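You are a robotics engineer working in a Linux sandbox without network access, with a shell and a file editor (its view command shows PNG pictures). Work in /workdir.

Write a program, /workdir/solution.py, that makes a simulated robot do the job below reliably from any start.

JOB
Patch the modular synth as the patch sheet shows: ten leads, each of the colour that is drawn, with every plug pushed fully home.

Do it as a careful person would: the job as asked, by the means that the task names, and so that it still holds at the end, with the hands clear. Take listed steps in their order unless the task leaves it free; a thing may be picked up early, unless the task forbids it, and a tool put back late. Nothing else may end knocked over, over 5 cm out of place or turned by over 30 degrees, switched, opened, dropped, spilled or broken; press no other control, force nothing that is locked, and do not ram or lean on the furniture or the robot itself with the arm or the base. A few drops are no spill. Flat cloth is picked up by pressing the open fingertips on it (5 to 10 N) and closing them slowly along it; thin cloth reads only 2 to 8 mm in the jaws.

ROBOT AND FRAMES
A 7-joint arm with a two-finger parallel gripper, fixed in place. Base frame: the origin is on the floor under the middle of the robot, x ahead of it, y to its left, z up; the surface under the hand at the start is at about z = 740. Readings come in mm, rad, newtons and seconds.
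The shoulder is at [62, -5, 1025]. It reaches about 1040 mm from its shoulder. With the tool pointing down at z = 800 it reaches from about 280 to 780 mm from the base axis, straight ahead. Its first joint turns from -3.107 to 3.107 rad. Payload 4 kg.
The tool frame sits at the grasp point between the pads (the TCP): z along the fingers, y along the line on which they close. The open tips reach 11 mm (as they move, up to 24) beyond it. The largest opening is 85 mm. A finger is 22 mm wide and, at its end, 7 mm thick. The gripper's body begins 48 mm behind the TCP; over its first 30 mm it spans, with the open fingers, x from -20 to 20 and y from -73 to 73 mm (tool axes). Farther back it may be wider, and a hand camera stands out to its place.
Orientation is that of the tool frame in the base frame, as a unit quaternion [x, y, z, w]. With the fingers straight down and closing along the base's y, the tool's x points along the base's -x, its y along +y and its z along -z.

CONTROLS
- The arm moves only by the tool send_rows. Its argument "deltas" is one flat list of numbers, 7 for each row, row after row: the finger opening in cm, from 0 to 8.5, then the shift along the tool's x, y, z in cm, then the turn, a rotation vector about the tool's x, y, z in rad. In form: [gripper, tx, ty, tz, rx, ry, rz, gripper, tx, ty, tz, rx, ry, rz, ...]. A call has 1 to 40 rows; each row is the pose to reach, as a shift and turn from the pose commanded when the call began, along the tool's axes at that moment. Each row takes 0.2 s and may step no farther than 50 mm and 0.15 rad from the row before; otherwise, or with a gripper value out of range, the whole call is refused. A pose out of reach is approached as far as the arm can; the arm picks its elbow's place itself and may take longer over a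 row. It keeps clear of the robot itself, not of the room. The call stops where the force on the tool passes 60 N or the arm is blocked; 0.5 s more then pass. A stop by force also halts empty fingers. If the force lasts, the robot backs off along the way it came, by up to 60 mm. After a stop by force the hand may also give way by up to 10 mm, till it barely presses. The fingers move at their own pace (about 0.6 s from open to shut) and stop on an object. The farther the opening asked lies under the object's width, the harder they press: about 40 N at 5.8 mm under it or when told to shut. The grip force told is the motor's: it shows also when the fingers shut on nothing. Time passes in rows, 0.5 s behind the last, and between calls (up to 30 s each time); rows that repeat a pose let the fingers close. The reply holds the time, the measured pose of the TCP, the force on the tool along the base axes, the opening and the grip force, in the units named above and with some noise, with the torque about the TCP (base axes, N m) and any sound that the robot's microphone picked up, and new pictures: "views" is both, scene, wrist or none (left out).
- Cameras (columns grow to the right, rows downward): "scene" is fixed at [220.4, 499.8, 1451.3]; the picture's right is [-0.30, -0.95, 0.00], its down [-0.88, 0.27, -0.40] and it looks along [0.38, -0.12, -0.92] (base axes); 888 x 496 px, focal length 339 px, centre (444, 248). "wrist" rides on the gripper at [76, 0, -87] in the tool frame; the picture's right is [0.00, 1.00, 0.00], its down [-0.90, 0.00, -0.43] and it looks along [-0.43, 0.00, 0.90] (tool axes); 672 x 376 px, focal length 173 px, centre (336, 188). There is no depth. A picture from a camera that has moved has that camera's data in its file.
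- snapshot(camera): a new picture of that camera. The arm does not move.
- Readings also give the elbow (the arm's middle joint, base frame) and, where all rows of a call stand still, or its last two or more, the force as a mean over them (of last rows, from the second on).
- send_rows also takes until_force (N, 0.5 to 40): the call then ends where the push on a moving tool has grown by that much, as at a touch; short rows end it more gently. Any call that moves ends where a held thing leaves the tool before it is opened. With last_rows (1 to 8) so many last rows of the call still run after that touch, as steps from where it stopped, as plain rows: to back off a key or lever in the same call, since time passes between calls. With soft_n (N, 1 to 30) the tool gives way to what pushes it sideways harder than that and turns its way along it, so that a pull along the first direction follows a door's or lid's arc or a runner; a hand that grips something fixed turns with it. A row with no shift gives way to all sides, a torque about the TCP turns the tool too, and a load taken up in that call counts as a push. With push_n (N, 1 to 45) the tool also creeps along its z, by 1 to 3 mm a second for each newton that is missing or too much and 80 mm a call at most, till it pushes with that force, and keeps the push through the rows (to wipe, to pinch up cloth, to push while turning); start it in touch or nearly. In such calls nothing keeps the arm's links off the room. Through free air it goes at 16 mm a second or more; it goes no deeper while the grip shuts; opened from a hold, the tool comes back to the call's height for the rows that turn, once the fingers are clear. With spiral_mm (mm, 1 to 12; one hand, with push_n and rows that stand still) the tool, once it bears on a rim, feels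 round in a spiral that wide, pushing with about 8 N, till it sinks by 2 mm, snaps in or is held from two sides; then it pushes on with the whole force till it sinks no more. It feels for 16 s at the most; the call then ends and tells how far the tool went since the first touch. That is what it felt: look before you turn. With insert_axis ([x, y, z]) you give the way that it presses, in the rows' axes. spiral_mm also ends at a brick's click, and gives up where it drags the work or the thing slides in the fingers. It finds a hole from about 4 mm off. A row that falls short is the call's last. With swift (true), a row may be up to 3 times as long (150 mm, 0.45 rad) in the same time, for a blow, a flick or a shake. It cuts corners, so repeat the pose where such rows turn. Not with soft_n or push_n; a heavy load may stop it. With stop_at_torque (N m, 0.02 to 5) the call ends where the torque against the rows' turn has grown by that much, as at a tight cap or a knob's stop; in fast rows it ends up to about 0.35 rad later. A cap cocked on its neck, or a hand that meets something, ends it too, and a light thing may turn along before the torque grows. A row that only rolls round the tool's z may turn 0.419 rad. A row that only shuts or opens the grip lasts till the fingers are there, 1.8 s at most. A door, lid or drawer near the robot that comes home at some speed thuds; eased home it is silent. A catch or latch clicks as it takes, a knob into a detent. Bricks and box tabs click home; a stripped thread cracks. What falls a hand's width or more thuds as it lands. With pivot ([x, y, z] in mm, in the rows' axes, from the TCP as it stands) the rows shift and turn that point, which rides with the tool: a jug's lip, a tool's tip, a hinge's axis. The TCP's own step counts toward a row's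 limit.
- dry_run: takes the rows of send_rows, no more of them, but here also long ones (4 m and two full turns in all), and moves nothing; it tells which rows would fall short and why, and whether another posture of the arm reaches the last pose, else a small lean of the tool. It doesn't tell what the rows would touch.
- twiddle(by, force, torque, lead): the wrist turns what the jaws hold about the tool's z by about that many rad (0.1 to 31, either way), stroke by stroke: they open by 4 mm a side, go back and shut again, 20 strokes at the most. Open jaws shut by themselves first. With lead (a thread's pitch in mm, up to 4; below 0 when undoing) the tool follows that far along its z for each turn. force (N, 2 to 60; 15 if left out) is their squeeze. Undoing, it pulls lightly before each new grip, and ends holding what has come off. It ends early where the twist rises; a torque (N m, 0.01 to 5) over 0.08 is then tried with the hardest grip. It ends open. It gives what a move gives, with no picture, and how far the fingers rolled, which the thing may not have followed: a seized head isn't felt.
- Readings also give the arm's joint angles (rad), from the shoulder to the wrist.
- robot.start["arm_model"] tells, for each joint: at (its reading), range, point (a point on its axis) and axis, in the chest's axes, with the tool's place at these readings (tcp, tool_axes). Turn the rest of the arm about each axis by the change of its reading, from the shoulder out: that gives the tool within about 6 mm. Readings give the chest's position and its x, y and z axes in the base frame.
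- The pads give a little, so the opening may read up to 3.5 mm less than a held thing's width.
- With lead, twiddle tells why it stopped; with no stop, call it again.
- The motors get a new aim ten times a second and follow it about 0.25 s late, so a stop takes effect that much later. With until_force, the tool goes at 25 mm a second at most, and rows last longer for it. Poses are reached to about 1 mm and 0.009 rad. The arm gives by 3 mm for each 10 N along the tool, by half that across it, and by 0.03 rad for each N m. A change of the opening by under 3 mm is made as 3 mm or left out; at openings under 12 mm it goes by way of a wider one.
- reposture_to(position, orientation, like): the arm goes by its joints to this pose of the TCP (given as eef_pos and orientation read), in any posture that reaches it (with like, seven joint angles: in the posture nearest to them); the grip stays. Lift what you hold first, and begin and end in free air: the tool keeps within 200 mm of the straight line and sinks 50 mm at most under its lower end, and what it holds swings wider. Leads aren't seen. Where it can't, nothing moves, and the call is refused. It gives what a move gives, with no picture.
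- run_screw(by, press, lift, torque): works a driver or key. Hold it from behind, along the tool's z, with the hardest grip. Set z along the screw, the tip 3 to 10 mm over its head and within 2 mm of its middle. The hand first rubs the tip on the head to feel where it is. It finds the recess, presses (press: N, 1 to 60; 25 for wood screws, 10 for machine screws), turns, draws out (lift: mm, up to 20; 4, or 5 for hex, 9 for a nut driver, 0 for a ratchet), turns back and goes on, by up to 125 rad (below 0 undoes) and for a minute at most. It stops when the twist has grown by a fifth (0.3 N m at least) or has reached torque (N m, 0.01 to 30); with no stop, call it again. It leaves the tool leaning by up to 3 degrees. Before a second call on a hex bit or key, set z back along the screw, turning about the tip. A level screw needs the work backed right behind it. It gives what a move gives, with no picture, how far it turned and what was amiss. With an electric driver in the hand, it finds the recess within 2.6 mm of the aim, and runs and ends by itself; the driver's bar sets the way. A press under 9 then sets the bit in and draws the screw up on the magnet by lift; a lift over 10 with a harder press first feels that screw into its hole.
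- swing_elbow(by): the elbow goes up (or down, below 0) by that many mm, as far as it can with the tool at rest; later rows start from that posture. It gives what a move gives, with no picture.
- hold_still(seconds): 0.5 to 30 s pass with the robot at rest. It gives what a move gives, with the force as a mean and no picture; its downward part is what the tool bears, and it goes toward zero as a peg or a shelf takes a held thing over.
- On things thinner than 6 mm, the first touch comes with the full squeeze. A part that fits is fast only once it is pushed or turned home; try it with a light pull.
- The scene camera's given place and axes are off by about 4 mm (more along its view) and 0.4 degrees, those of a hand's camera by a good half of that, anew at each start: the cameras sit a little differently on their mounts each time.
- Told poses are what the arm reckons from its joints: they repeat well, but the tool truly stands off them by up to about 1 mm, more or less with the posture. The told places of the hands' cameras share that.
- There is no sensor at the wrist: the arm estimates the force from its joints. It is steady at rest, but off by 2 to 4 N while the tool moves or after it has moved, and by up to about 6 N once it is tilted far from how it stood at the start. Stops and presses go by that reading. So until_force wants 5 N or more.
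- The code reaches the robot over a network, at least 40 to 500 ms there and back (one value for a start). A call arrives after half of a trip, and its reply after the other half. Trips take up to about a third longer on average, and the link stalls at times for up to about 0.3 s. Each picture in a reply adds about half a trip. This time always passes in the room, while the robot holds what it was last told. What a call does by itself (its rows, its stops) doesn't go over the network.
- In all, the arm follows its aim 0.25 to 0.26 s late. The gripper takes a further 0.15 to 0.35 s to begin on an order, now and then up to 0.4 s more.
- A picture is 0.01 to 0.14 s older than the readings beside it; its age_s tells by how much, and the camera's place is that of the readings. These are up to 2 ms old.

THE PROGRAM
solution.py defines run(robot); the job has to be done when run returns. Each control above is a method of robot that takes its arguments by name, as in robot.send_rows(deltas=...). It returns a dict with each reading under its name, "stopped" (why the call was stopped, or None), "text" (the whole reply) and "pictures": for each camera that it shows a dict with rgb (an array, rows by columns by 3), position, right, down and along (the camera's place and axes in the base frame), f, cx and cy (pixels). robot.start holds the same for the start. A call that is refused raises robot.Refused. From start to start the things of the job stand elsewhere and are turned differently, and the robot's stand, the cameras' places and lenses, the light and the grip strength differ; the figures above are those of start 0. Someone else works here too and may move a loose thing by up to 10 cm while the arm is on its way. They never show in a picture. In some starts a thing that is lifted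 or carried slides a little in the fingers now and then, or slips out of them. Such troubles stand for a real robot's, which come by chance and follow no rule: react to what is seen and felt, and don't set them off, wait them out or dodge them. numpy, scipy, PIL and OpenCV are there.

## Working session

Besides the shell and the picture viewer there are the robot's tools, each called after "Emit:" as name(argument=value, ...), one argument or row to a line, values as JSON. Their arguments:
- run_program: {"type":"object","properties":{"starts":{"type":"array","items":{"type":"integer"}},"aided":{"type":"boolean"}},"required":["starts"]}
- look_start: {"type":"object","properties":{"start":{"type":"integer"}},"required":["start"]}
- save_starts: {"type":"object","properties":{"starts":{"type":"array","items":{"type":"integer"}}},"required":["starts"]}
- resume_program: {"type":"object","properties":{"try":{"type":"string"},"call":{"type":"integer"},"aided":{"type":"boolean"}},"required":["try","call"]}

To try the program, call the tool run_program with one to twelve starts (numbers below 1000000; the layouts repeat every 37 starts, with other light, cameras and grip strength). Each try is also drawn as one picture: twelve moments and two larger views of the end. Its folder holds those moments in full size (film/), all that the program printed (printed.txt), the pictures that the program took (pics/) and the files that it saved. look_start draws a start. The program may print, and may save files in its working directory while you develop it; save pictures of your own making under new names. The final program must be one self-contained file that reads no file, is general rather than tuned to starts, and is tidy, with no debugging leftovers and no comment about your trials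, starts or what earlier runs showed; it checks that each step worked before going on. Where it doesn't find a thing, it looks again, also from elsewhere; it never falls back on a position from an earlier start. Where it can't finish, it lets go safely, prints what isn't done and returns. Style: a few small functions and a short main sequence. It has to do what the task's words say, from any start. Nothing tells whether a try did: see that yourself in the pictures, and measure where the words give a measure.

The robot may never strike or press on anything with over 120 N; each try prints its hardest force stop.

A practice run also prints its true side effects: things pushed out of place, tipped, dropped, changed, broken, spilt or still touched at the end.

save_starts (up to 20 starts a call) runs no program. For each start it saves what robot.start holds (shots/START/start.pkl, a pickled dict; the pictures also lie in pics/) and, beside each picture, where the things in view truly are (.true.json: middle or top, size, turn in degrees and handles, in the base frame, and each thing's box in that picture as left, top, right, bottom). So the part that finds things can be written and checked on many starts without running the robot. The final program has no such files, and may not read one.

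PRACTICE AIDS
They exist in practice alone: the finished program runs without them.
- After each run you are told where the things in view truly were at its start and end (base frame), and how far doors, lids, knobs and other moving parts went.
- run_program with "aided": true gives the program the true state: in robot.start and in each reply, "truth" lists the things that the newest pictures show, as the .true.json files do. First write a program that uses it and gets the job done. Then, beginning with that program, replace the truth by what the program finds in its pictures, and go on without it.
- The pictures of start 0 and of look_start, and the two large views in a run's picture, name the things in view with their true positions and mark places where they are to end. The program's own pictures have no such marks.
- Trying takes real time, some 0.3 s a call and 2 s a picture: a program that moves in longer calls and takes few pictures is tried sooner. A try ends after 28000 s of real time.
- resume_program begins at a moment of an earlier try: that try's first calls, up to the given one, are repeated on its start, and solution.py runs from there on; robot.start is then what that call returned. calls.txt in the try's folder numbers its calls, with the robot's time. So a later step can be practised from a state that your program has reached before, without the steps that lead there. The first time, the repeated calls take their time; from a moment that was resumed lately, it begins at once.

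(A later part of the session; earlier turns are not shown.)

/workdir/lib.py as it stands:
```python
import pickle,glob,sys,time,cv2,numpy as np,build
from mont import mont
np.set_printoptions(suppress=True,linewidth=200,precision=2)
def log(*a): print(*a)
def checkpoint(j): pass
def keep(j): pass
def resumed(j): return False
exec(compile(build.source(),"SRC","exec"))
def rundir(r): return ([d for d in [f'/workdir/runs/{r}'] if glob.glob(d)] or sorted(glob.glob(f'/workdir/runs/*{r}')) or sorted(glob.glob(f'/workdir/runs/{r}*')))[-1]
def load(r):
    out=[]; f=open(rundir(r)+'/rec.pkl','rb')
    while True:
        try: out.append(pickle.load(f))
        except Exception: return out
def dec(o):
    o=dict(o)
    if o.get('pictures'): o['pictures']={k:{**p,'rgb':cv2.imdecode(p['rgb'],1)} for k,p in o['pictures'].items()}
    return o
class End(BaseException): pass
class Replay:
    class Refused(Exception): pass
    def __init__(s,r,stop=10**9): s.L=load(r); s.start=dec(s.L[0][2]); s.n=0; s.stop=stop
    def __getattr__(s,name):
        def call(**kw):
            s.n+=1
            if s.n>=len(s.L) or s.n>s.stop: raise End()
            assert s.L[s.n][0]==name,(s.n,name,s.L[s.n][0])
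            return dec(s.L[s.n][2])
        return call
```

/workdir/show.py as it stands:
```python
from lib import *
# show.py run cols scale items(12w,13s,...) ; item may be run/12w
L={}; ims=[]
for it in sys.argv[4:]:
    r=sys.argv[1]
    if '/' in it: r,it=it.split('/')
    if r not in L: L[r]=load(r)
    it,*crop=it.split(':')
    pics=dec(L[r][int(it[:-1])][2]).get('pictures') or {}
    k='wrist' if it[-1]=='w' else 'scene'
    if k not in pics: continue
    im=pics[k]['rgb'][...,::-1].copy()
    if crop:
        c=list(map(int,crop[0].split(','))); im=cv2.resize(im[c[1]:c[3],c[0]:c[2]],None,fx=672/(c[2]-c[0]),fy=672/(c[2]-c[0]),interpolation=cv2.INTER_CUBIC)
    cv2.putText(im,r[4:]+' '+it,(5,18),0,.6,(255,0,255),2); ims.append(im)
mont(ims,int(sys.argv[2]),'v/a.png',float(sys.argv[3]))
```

View /workdir/v/a.png

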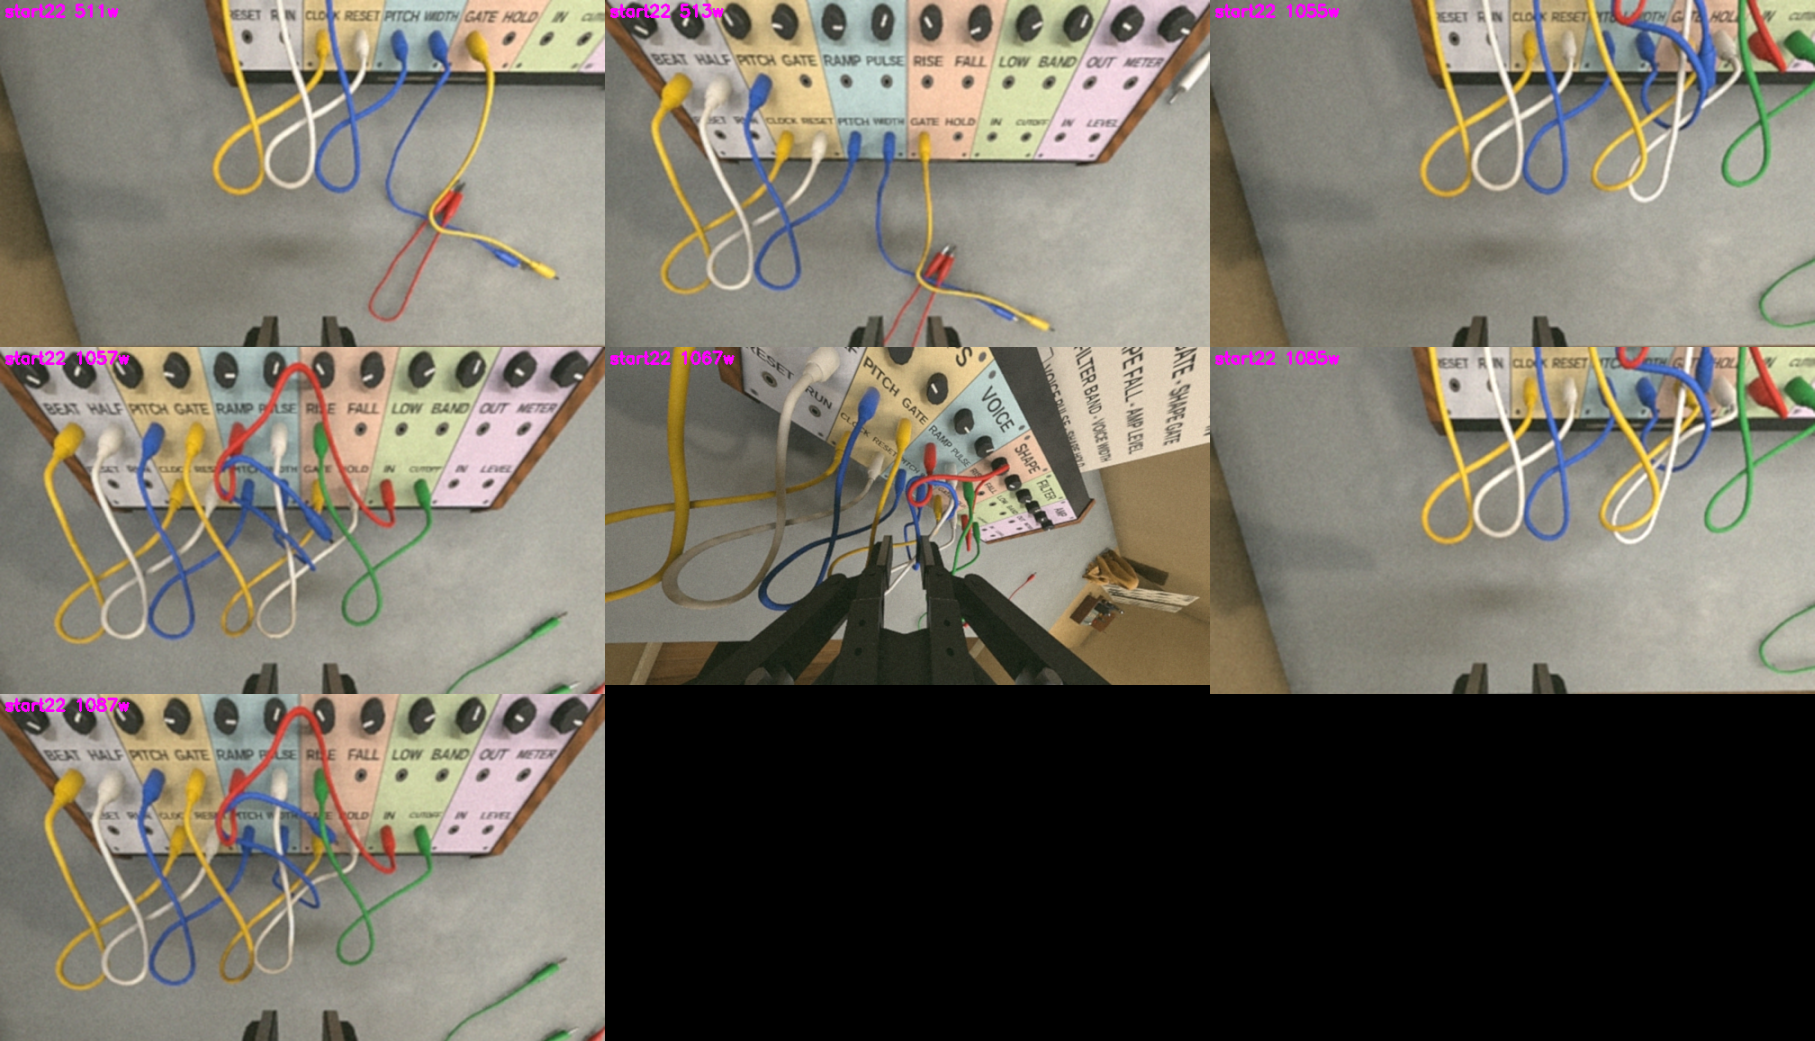

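```bash
cd /workdir && grep "loose red\|STEP" runs/022_start22/dbg.txt | cut -c1-170 | head -42; python3 show.py 022_start22 3 0.9 29w:36,0,636,300 179w:36,0,636,300 180w:36,0,636,300 291w:36,0,636,300 292w:36,0,636,300 293w:36,0,636,300 371w:36,0,636,300 372w:36,0,636,300 446w:36,0,636,300 447w:36,0,636,300 480w:36,0,636,300 481w:36,0,636,300 647w:36,0,636,300 648w:36,0,636,300
```

```text
[33 53s 53r] STEP green (2, 5) [ 0.33  0.74  0.14  1.06 -0.17  1.22  0.58]
[63 109s 119r] loose red [ 19.66 286.67   6.23  -2.82   0.74] [ 10.17 319.29   6.12  -2.82   0.73] [ -88.91 -305.86    6.01   -0.1     0.67] [ -86.51 -271.67    6.29   -0
[63 109s 119r] STEP red (2, 4) [ 1.22  0.72  0.1   1.11 -0.02  1.19 -0.37]
[92 161s 183r] STEP green (2, 3) [ 1.27  0.73  0.22  1.1  -0.11  1.19 -0.31]
[124 224s 262r] loose red [  57.19 -593.16    5.89    0.24    0.8 ] [ -88.73 -305.75    5.77   -0.09    0.68] [ -86.31 -271.57    6.06   -0.1     0.67] [-209.82 -561.58  
[124 224s 263r] STEP yellow (2, 2) [ 1.04  0.75 -0.27  1.09  0.26  1.2  -0.53]
[153 278s 318r] STEP blue (2, 1) [ 1.3   0.73  0.28  1.11 -0.15  1.2  -0.28]
[183 331s 376r] STEP yellow (0, 2) [ 1.32  0.73  0.32  1.11 -0.18  1.19 -0.26]
[210 380s 432r] STEP yellow (0, 2) [ 0.41  0.75  0.3   1.06 -0.3   1.24  0.66]
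[255 484s 545r] STEP yellow (1, 0) [ 0.22  0.75 -0.1   1.05  0.01  1.22  0.48]
[295 578s 648r] STEP white (0, 3) [ 0.12  0.78 -0.34  1.04  0.2   1.23  0.37]
[336 670s 740r] STEP white (1, 1) [ 0.1   0.78 -0.37  1.04  0.21  1.23  0.36]
[375 763s 838r] STEP blue (0, 4) [ 0.16  0.76 -0.23  1.05  0.11  1.22  0.42]
[410 850s 916r] STEP blue (1, 2) [ 0.44  0.76  0.37  1.07 -0.35  1.25  0.69]
[450 946s 1014r] STEP blue (0, 5) [ 0.08  0.78 -0.43  1.05  0.27  1.23  0.32]
[484 1038s 1207r] STEP yellow (0, 6) [ 0.11  0.77 -0.34  1.05  0.19  1.22  0.37]
[517 1135s 1324r] STEP yellow (1, 3) [ 0.13  0.78 -0.29  1.03  0.15  1.23  0.4 ]
[553 1222s 1438r] STEP white (0, 7) [ 0.16  0.76 -0.23  1.06  0.1   1.21  0.42]
[581 1281s 1499r] STEP white (0, 7) [ 1.09  0.74 -0.15  1.08  0.17  1.21 -0.48]
[615 1371s 1606r] STEP white (1, 5) [ 0.36  0.75  0.2   1.07 -0.22  1.23  0.62]
[651 1460s 1706r] STEP red (0, 8) [ 0.15  0.76 -0.25  1.05  0.12  1.22  0.41]
[651 1460s 1706r] loose red [  57.6  -593.23    5.69    0.28    0.79] [-209.7  -560.75   10.15    2.23    0.59] [-124.23  -35.65    6.63   -0.62    0.41]
[681 1515s 1758r] STEP red (0, 8) [ 1.08  0.73 -0.16  1.08  0.17  1.21 -0.47]
[681 1515s 1758r] loose red [  11.19 -588.11    6.55   -0.39    0.73] [-197.24 -440.45    8.21    2.96    0.64] [-127.12  -46.87    8.32   -0.39    0.46]
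[706 1576s 1806r] STEP red (0, 8) [ 0.14  0.76 -0.26  1.05  0.12  1.22  0.41]
[706 1576s 1806r] loose red [  10.35 -588.41    6.1    -0.35    0.69] [-197.06 -439.54    8.99    3.01    0.65] [-127.08  -46.6     8.41   -0.38    0.46]
[734 1651s 1890r] STEP red (0, 8) [ 0.04  0.81 -0.52  1.04  0.33  1.25  0.29]
[734 1651s 1890r] loose red [  10.26 -587.74    6.28   -0.37    0.74] [-197.3  -439.5     8.81    3.      0.65] [-167.79  -44.7     8.13   -1.33    0.59] [-123.44  -22.41
[769 1736s 2001r] STEP red (1, 4) [ 0.08  0.78 -0.41  1.06  0.24  1.22  0.34]
[769 1736s 2002r] loose red [  10.86 -587.77    7.04   -0.35    0.77] [-197.33 -439.67    8.81    3.03    0.65] [-122.24  -28.72    9.34   -0.06    0.55] [-164.94 -453.58
[789 1786s 2042r] STEP red (1, 4) [ 0.09  0.78 -0.39  1.06  0.23  1.22  0.35]
[789 1786s 2043r] loose red [  11.31 -588.04    6.9    -0.35    0.76] [-197.28 -440.02    8.57    3.01    0.65] [-100.37  -19.77   10.32    1.72    0.55] [-164.78 -450.66
[891 2031s 2592r] STEP red (1, 4) [ 0.48  0.77  0.46  1.06 -0.41  1.27  0.72]
[891 2031s 2593r] loose red [  10.7  -588.53    6.83   -0.37    0.77] [-126.79    4.62   10.29    1.55    0.67] [-197.44 -440.46    8.63    3.01    0.64] [-165.   -451.53
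[923 2110s 2699r] STEP red (1, 4) [ 0.52  0.78  0.56  1.07 -0.48  1.28  0.77]
[923 2110s 2699r] loose red [  10.93 -588.26    6.98   -0.36    0.77] [-133.67   -3.37    8.71    1.48    0.66] [-197.61 -440.94    8.01    2.95    0.64] [-164.67 -452.4 
[951 2186s 2819r] STEP red (1, 4) [ 0.55  0.8   0.63  1.07 -0.54  1.31  0.8 ]
[951 2186s 2820r] loose red [  10.91 -588.86    6.25   -0.38    0.76] [-197.35 -440.      9.01    3.02    0.65] [-142.34    2.63    9.94    1.59    0.6 ] [-167.88 -455.91
[987 2275s 2980r] STEP green (0, 9) [ 0.43  0.76  0.35  1.06 -0.33  1.25  0.68]
[1020 2369s 3118r] STEP green (1, 6) [ 0.44  0.76  0.38  1.07 -0.36  1.25  0.7 ]
[1061 2471s 3276r] STEP blue (1, 9) [ 0.12  0.78 -0.32  1.04  0.17  1.23  0.38]
[1091 2594s 3402r] STEP blue (1, 9) [ 0.23  0.75 -0.08  1.05 -0.01  1.22  0.48]
```

View /workdir/v/a.png

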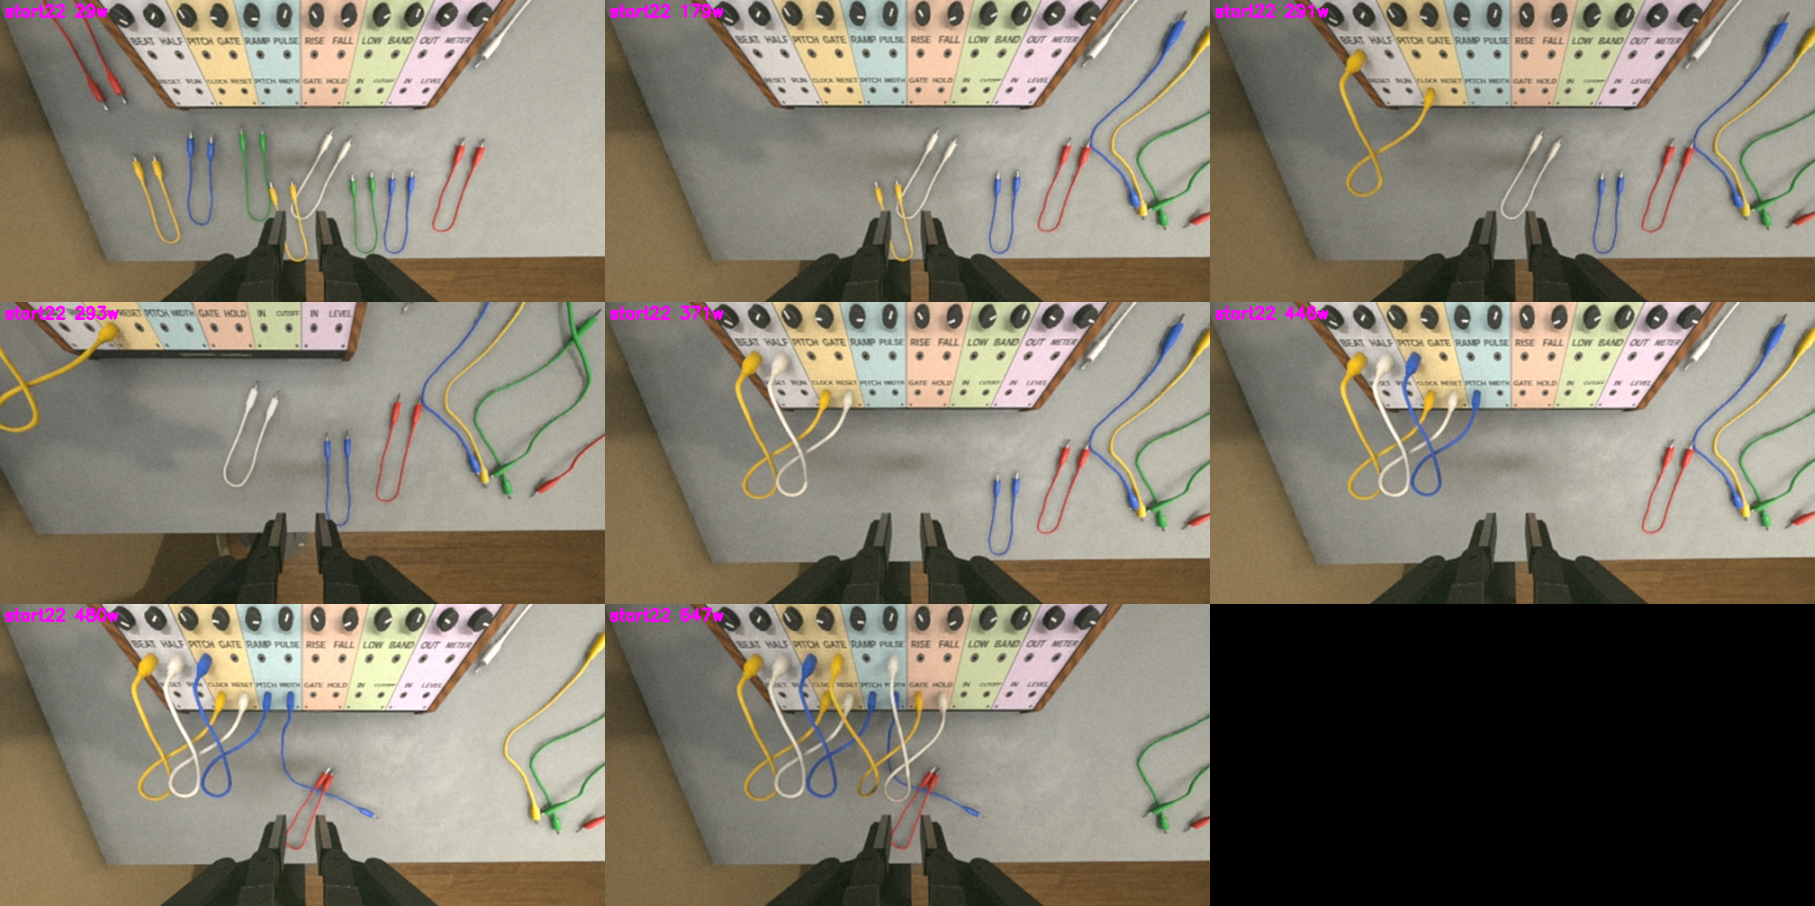

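```bash
cd /workdir && wc -l src/*.py && cat src/10_head.py src/20_geo.py src/30_arm.py
```

```text
   63 src/10_head.py
  116 src/20_geo.py
  173 src/30_arm.py
   96 src/40_synth.py
  115 src/50_plugs.py
   70 src/55_cords.py
   52 src/57_sheet.py
  288 src/60_plan.py
  234 src/70_moves.py
  169 src/80_job.py
 1376 total
"""Patch the modular synth: ten leads, each plug found by eye, picked up and pushed home.

Lengths are in mm and angles in rad. The work frame has its origin on the table under the middle
of the lower jack row, x towards the back, y to the left and z up. A hand pose is
(x, y, z, yaw, roll, tilt): at yaw 0 the hand camera is on the far side, and tilt swings the
fingertips towards the camera's side.
"""
import contextlib
import itertools

import cv2
import numpy as np
from scipy.optimize import least_squares
from scipy.spatial import KDTree
from scipy.spatial.transform import Rotation

deg = np.radians
UP = np.array([0.0, 0.0, 1.0])

# The synth: its panel slopes by 45 degrees and has two rows of twelve jacks.
TABLE_Z, JACK_Z, JACK_PITCH, ROW_PITCH = 740.0, 51.5, 30.0, 42.0
ACROSS = np.array([0.0, -1.0, 0.0])
SLOPE = np.array([1.0, 0.0, 1.0]) / np.sqrt(2)
NORMAL = np.array([-1.0, 0.0, 1.0]) / np.sqrt(2)
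LOWER, UPPER = 0, 1
JACKS = [(row, column) for row in (LOWER, UPPER) for column in range(12)]
MODULE_TINTS = [(190, 194, 197), (226, 202, 135), (160, 195, 195), (226, 180, 150), (185, 205, 145), (200, 180, 200)]

# The patch sheet leans behind the synth. Its drawing has a row of knobs and, so far below, the two rows of jacks.
SHEET_KNOBS, SHEET_SLOPE, DRAWN_PITCH, DRAWN_ROWS, PAPER_ROW = (255, 0, 289), np.array([0.5, 0.0, 0.866]), 32.8, (84, 38), 113
INKS = {"red": (190, 68, 65), "yellow": (205, 175, 50), "green": (62, 150, 85), "blue": (60, 98, 188), "white": (205, 205, 205)}
LEADS, PAPER, BARE_JACK = 10, (200, 200, 200), (62, 62, 62)

# A lead: its cord's length, and how far from a jack its other end can be carried, or lie without springing back.
LEAD_LENGTH, TAUT_SPAN, RESTING_SPAN = 306, 250, 215

# A plug, measured from the middle of its body: the pin's tip, the body's front and its profile.
TIP, HALF_BODY, PLUG_RADIUS = 26.5, 12.5, 5.5
PROFILE = [(10, 5.5), (5, 5.5), (0, 5.5), (-5, 5.5), (-10, 5.5), (-16, 3.8), (-20, 3.0), (-23, 2.2)]
LEAD_TINTS = {"red": (1.3, 0.58, 0.55), "yellow": (1.35, 1.12, 0.3), "green": (0.5, 1.05, 0.6), "blue": (0.46, 0.68, 1.27), "white": (1.4, 1.4, 1.4)}

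# The hand as balls (x, y, z, radius) in the tool frame, its fingertips' corners, and its openings for a plug.
HAND_BALLS = np.array([(x, side * y, z, r) for side in (-1, 1) for x, y, z, r in [
    (-11, 14, 24, -2), (11, 14, 24, -2), (0, 6, 8, 11), (0, 9, -10, 13), (0, 26, -36, 20), (0, 42, -62, 27), (45, 22, -153, 30)]]
    + [(83, 0, -101, 21), (-42, 0, -94, 24)] + [(0, 0, -z, 42 + z / 30) for z in range(100, 311, 42)], float)
FINGERTIPS = list(itertools.product((-11, 11), (0,), (24,)))
NARROW, OPEN, WIDE = 16.0, 22.0, 28.0
UPPER_ARM, FOREARM, WRIST = 421.0, 314.5, 310.0

# How far the hand leans back over a plug's cord as it takes it, in degrees; the least that clears the panel.
SLANTS, LEAST_SLANT = (48, 42, 36, 24, 12, 0, -12, -24), 34

# Where the hand looks from: places (x, y) at a height that clears all cords, and poses (x, y, z, yaw, tilt) in degrees.
LOOKOUTS, HIGH = [(-90, 250), (-190, 120), (-120, 0), (-190, -120), (-110, -260), (-70, -420)], 215
PANEL_LOOKOUTS = [(-80, -60, 160, 80, 5), (-40, -120, 160, 40, 30), (-10, 0, 150, 0, 30),
                  (-90, 0, 170, 0, 10), (-40, 120, 160, -40, 30), (-80, 60, 160, -80, 5)]
SHEET_LOOKOUTS = [[(98, 70, 305), (98, 0, 305), (98, -70, 305)], [(80, 40, 290), (80, -40, 290), (110, 0, 320)]]

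# Lanes (y) for waiting leads, turns (roll, tilt) that free a caught hand, and the urge of each try at a jack (see grasps).
LANES = (-560, -515, -470, -425, -380)
WRIGGLES = [(0, -15), (-30, 10), (30, 10), (0, 35), (0, 0)]
URGES = (5, 12, 24, 4, 24, 40, 4, 24, 40, 8, 24, 40, 4, 24, 8, 40)


# ---------------------------------------------------------------- geometry

def unit(v):
    return v / np.linalg.norm(v, axis=-1, keepdims=True)


def wrap(angle):
    return (angle + np.pi) % (2 * np.pi) - np.pi


def rigid(rotation, shift):
    T = np.zeros((*np.shape(shift)[:-1], 4, 4))
    T[..., :3, :3], T[..., :3, 3], T[..., 3, 3] = rotation, shift, 1
    return T


def upright(x, y, z, yaw):
    return rigid(Rotation.from_euler("z", yaw).as_matrix(), (x, y, z))


def apply(T, points):
    return np.asarray(points, float) @ T[:3, :3].T + T[:3, 3]


def matrix(pose):
    return rigid(Rotation.from_euler("ZXY", pose[..., 3:] * (1, 1, -1)).as_matrix() * [1, -1, -1], pose[..., :3])


def carried(poses, points):
    """Where points of the tool frame are at each of the poses."""
    frames = matrix(np.atleast_2d(poses))
    return frames[:, None, :3, 3] + np.asarray(points, float) @ frames[:, :3, :3].transpose(0, 2, 1)


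def pose_deg(x, y, z, yaw=0, tilt=0):
    return np.array([x, y, z, deg(yaw), 0, deg(tilt)])


def pose_of(T, yaw_near=0.0):
    yaw, roll, tilt = Rotation.from_matrix(T[:3, :3] * [1, -1, -1]).as_euler("ZXY")
    return np.r_[T[:3, 3], yaw_near + wrap(yaw - yaw_near), roll, -tilt]


def shifted(pose, by):
    return np.r_[pose[:3] + by, pose[3:]]


def between(poses, step=40.0, turn=0.13):
    """The poses on straight lines through the given ones, without the first."""
    out = []
    for a, b in zip(poses, poses[1:]):
        n = int(np.ceil(max(np.linalg.norm((b - a)[:3]) / step, np.abs(b - a)[3:].sum() / turn / 1.1, 1e-9)))
        out.extend(np.linspace(a, b, n + 1)[1:])
    return out


def obstacles(points):
    return KDTree(np.vstack([np.reshape(points, (-1, 3)), 1e4 * UP]))


def on_panel(across, up, out=0.0):
    across, up, out = (np.asarray(v, float)[..., None] for v in (across, up, out))
    return JACK_Z * UP + across * ACROSS + up * SLOPE + out * NORMAL


def jack_at(jack, out=0.0):
    return on_panel((jack[1] - 5.5) * JACK_PITCH, jack[0] * ROW_PITCH, out)


def synth_gap(points):
    """How far points are from the synth's case, roughly; negative inside."""
    x, y, z = np.moveaxis(points, -1, 0)
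    return np.max([(points - JACK_Z * UP) @ NORMAL, np.abs(y) - 192, -21 - x, x - 115, z - 127], 0)


# ---------------------------------------------------------------- pictures

class View:
    """A picture with its camera's place: told (base frame) and place (work frame, corrected)."""

    def __init__(self, picture):
        self.rgb = np.asarray(picture["rgb"])
        self.f, self.centre = picture["f"], np.array([picture["cx"], picture["cy"]]) - 0.5
        axes = np.column_stack([picture["right"], picture["down"], picture["along"]])
        self.told = self.place = rigid(axes, picture["position"])
        self.grey, self.paints = np.full(3, 120.0), {}

    def settle(self, work, mount):
        self.place = np.linalg.inv(work) @ self.told @ mount
        return self

    def pixels(self, points):
        seen = (points - self.place[:3, 3]) @ self.place[:3, :3]
        return seen[..., :2] / np.maximum(seen[..., 2:], 1e-3) * self.f + self.centre

    def past_fingers(self, pixels, room=0.0):
        u, v = np.moveaxis(pixels - self.centre, -1, 0)
        u, v = (np.abs(u) - room) / self.f, (v + room) / self.f
        return (v < 0.13) | (u > 0.25 + 1.6 * np.maximum(v - 0.25, 0))

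    def shows(self, point, margin=20.0):
        """Whether the hand camera sees all around this point, past the fingers and the synth."""
        eye = self.place[:3, 3]
        if (point - eye) @ self.place[:3, 2] < 40 or synth_gap(np.linspace(eye, point, 30)[:-3]).min() < 0:
            return False
        pixel, room = self.pixels(point), margin * self.f / np.linalg.norm(point - eye)
        return np.all((pixel > room) & (pixel < 2 * self.centre - room)) and self.past_fingers(pixel, room)

    def sample(self, image, points):
        """The image's values where these points are seen; zero outside the picture."""
        flat = np.clip(self.pixels(points), -9, 9999).reshape(-1, 2).astype(np.float32)
        padded = np.pad(flat, ((0, -len(flat) % 512), (0, 0))).reshape(-1, 512, 2)
        values = cv2.remap(image, padded, None, cv2.INTER_LINEAR).reshape(-1, *image.shape[2:])
        return values[:len(flat)].reshape(*points.shape[:-1], *image.shape[2:])

# ---------------------------------------------------------------- the arm

class Trouble(Exception):
    """A step that did not work out; the caller may try it in another way."""


class Joints:
    """The arm's kinematics, to foresee the postures that straight moves lead to."""

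    def __init__(self, start):
        model, chest = start["arm_model"], np.array(start["chest position"])
        self.at, self.limits = np.array(model["at"]), np.array(model["range"]).T
        self.points, self.axes = np.array(model["point"]) + chest, np.array(model["axis"])
        self.tool = rigid(np.array(model["tool_axes"]).T, model["tcp"] + chest)
        self.cross = np.cross(np.eye(3), self.axes[:, None])

    def forward(self, q):
        """For many postures at once: the tool's frame, and the joints' places and axes."""
        d = (q - self.at).T[..., None, None]
        R, t, points, axes = np.tile(np.eye(3), (len(q), 1, 1)), 0, [], []
        for angle, cross, point, axis in zip(d, self.cross, self.points, self.axes):
            points.append(R @ point + t)
            axes.append(R @ axis)
            R = R @ (np.eye(3) + np.sin(angle) * cross + (1 - np.cos(angle)) * (cross @ cross))
            t = points[-1] - R @ point
        return rigid(R, t) @ self.tool, np.stack(points, 1), np.stack(axes, 1)

    def towards(self, q, goals):
        """The postures after the least joint motion towards the goals, their joints' places and their misses."""
        for _ in range(3):
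            T, points, axes = self.forward(q)
            error = np.hstack([(goals - T)[:, :3, 3] / 1000, 0.15 * np.cross(T[:, :3, :3], goals[:, :3, :3], axis=1).sum(2)])
            J = np.dstack([np.cross(axes, T[:, None, :3, 3] - points) / 1000, 0.3 * axes])
            q = np.clip(q + (J @ np.linalg.solve(J.transpose(0, 2, 1) @ J + 3e-4 * np.eye(6), error[..., None]))[..., 0], *self.limits)
        return q, points, 1000 * np.linalg.norm(error, axis=1)


def elbow_aside(shoulder, elbow, wrist):
    """How far the elbow is out of the upright plane through shoulder and wrist."""
    return np.abs((unit(np.cross(wrist - shoulder, UP)) * (elbow - shoulder)).sum(-1))


class Arm:
    """Moves the hand through poses of the work frame, takes pictures and knows what is in its way."""

    def __init__(self, robot):
        self.robot, self.joints = robot, Joints(robot.start)
        self.work, self.mount, self.opening, self.grey = np.eye(4), np.eye(4), 85.0, None
        self.plugs = self.cords = obstacles([])
        self.sheet = np.array([*SHEET_KNOBS[:2], 0.0])
        self.sounds, self.shunned, self.held, self.wary, self.yaw = [], [], None, False, 0.0
        self.read(robot.start)
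        self.aim = self.told

    def read(self, reply):
        self.reply, self.q = reply, np.array(reply["joint angles"])
        self.told = rigid(Rotation.from_quat(reply["orientation"]).as_matrix(), reply["eef_pos"])
        self.width = reply["grip_width"]
        self.sounds.append(str(reply.get("heard")))
        if reply.get("heard"): log("HEARD", reply["heard"])  #DEV

    def heard(self, word):
        return sum(sound.count(word) for sound in self.sounds)

    @property
    def hand(self):
        return np.linalg.inv(self.work) @ self.told

    @property
    def shoulder(self):
        return apply(np.linalg.inv(self.work), self.joints.points[1])

    @property
    def lean(self):
        return elbow_aside(self.joints.points[1], np.array(self.reply["elbow"]), apply(self.told, (0, 0, -WRIST)))

    def bearing(self, place):
        return np.arctan2(*(place[:3] - self.shoulder)[1::-1])

    @property
    def pose(self):
        return pose_of(np.linalg.inv(self.work) @ self.aim, self.yaw)

    @property
    def force(self):
        return self.work[:3, :3].T @ self.reply.get("mean force", self.reply["ft_force"])

    def deltas(self, poses):
        rows, turn = [], np.zeros(3)
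        for pose in poses:
            step = np.linalg.inv(self.aim) @ self.work @ matrix(pose)
            short = Rotation.from_matrix(step[:3, :3]).as_rotvec()
            turn = short - 2 * np.pi * unit(short) if short @ turn < -4 else short
            rows += [self.opening / 10, *step[:3, 3] / 10, *turn]
        return [float(value) for value in rows]

    def reaches(self, poses):
        """Whether the arm can follow straight moves through the poses."""
        path = between([self.pose, *poses], 60.0, 0.25) or [self.pose]
        reply = self.robot.dry_run(deltas=self.deltas(path[::-1][::len(path) // 40 + 1][::-1]))
        if "would fall short" in reply: log("dry", reply["would fall short"].split("(", 1)[-1][:70], len(path), self.q)  #DEV
        return "would fall short" not in reply

    def rows(self, poses, look=False, **options):
        """One call through these poses. True if nothing stopped it."""
        self.read(self.robot.send_rows(deltas=self.deltas(poses), views="wrist" if look else "none", **options))
        short = self.reply["stopped"] or "out of reach" in self.reply["text"]
        self.aim, self.yaw = self.told if short else self.work @ matrix(poses[-1]), poses[-1][3]
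        return not self.reply["stopped"]

    def recentre(self, allowed):
        """In free air, takes the hand's pose for the commanded one if they differ by more than so many mm."""
        if np.linalg.norm(apply(self.told - self.aim, np.outer((-1, 1), (50, 50, 0))), axis=1).max() > allowed:
            if allowed > 2: log("recentre", (self.told - self.aim)[:3, 3])  #DEV
            self.aim = self.told

    def paced(self, poses, step):
        """Rows through the poses that turn no joint fast, since that would swing the elbow out."""
        rows, q = [self.pose], self.q[None]
        for pose in between([self.pose, *poses], step) or [self.pose]:
            before, q = q, self.joints.towards(q, self.work @ matrix(pose[None]))[0]
            rows.extend(np.linspace(rows[-1], pose, int(np.abs(q - before).max() / 0.18) + 2)[1:])
        return rows[1:]

    def cord_gaps(self, poses):
        """How far each ball of the hand is from the cords in the air, at each of the poses."""
        return self.cords.query(carried(poses, HAND_BALLS[:, :3]), distance_upper_bound=80)[0] - HAND_BALLS[:, 3]

    def go(self, *poses, opening=None, step=40.0, look=False):
        """Moves through the poses; with look, comes to rest and returns the hand camera's view.

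        Where a cord could tug at the synth, the hand goes slowly and gives up at a light pull.
        """
        self.opening = opening or self.opening
        path = self.paced(poses, step)
        while path:
            self.raise_elbow(110)
            rows, path = path[:12], path[12:]
            shoot = look and not path
            guard = poses and (self.wary or self.held and self.cords.n > 1 or self.cord_gaps(rows).min() < 15)
            free = self.rows(rows + rows[-1:] * 2 * shoot, shoot, **({"until_force": 9} if guard else {}))
            if not free or np.linalg.norm(self.hand[:3, 3] - rows[-1][:3]) > 30:
                log("short", str(self.reply["stopped"])[:50], self.pose, rows[-1], self.force)  #DEV
                self.wary = True
                raise Trouble("the hand was held up on its way")
            self.recentre(3.5)
        return self.view() if look else None

    def grip(self, opening):
        self.opening = opening
        self.rows([self.pose] * (1 if opening else 2))

    def view(self):
        view = View(self.reply["pictures"]["wrist"]).settle(self.work, self.mount)
        view.grey = self.grey
        return view

    def raise_elbow(self, allowed):
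        if self.lean > allowed:
            log("swing", round(self.lean), self.q)  #DEV
            self.read(self.robot.swing_elbow(by=300))
            self.aim = self.told

    def unwind(self):
        """Sets the elbow up and the wrist the usual way round, where the hand stands in line with the forearm."""
        x, y, _ = self.reply["eef_pos"]
        try:
            self.read(self.robot.reposture_to(position=self.reply["eef_pos"], orientation=self.reply["orientation"],
                                              like=[float(np.arctan2(y, x)), 0.1, 0, 2.1, 0, 0.25, 0]))
        except self.robot.Refused:
            log("unwind refused")  #DEV
            return
        self.aim = self.told
```

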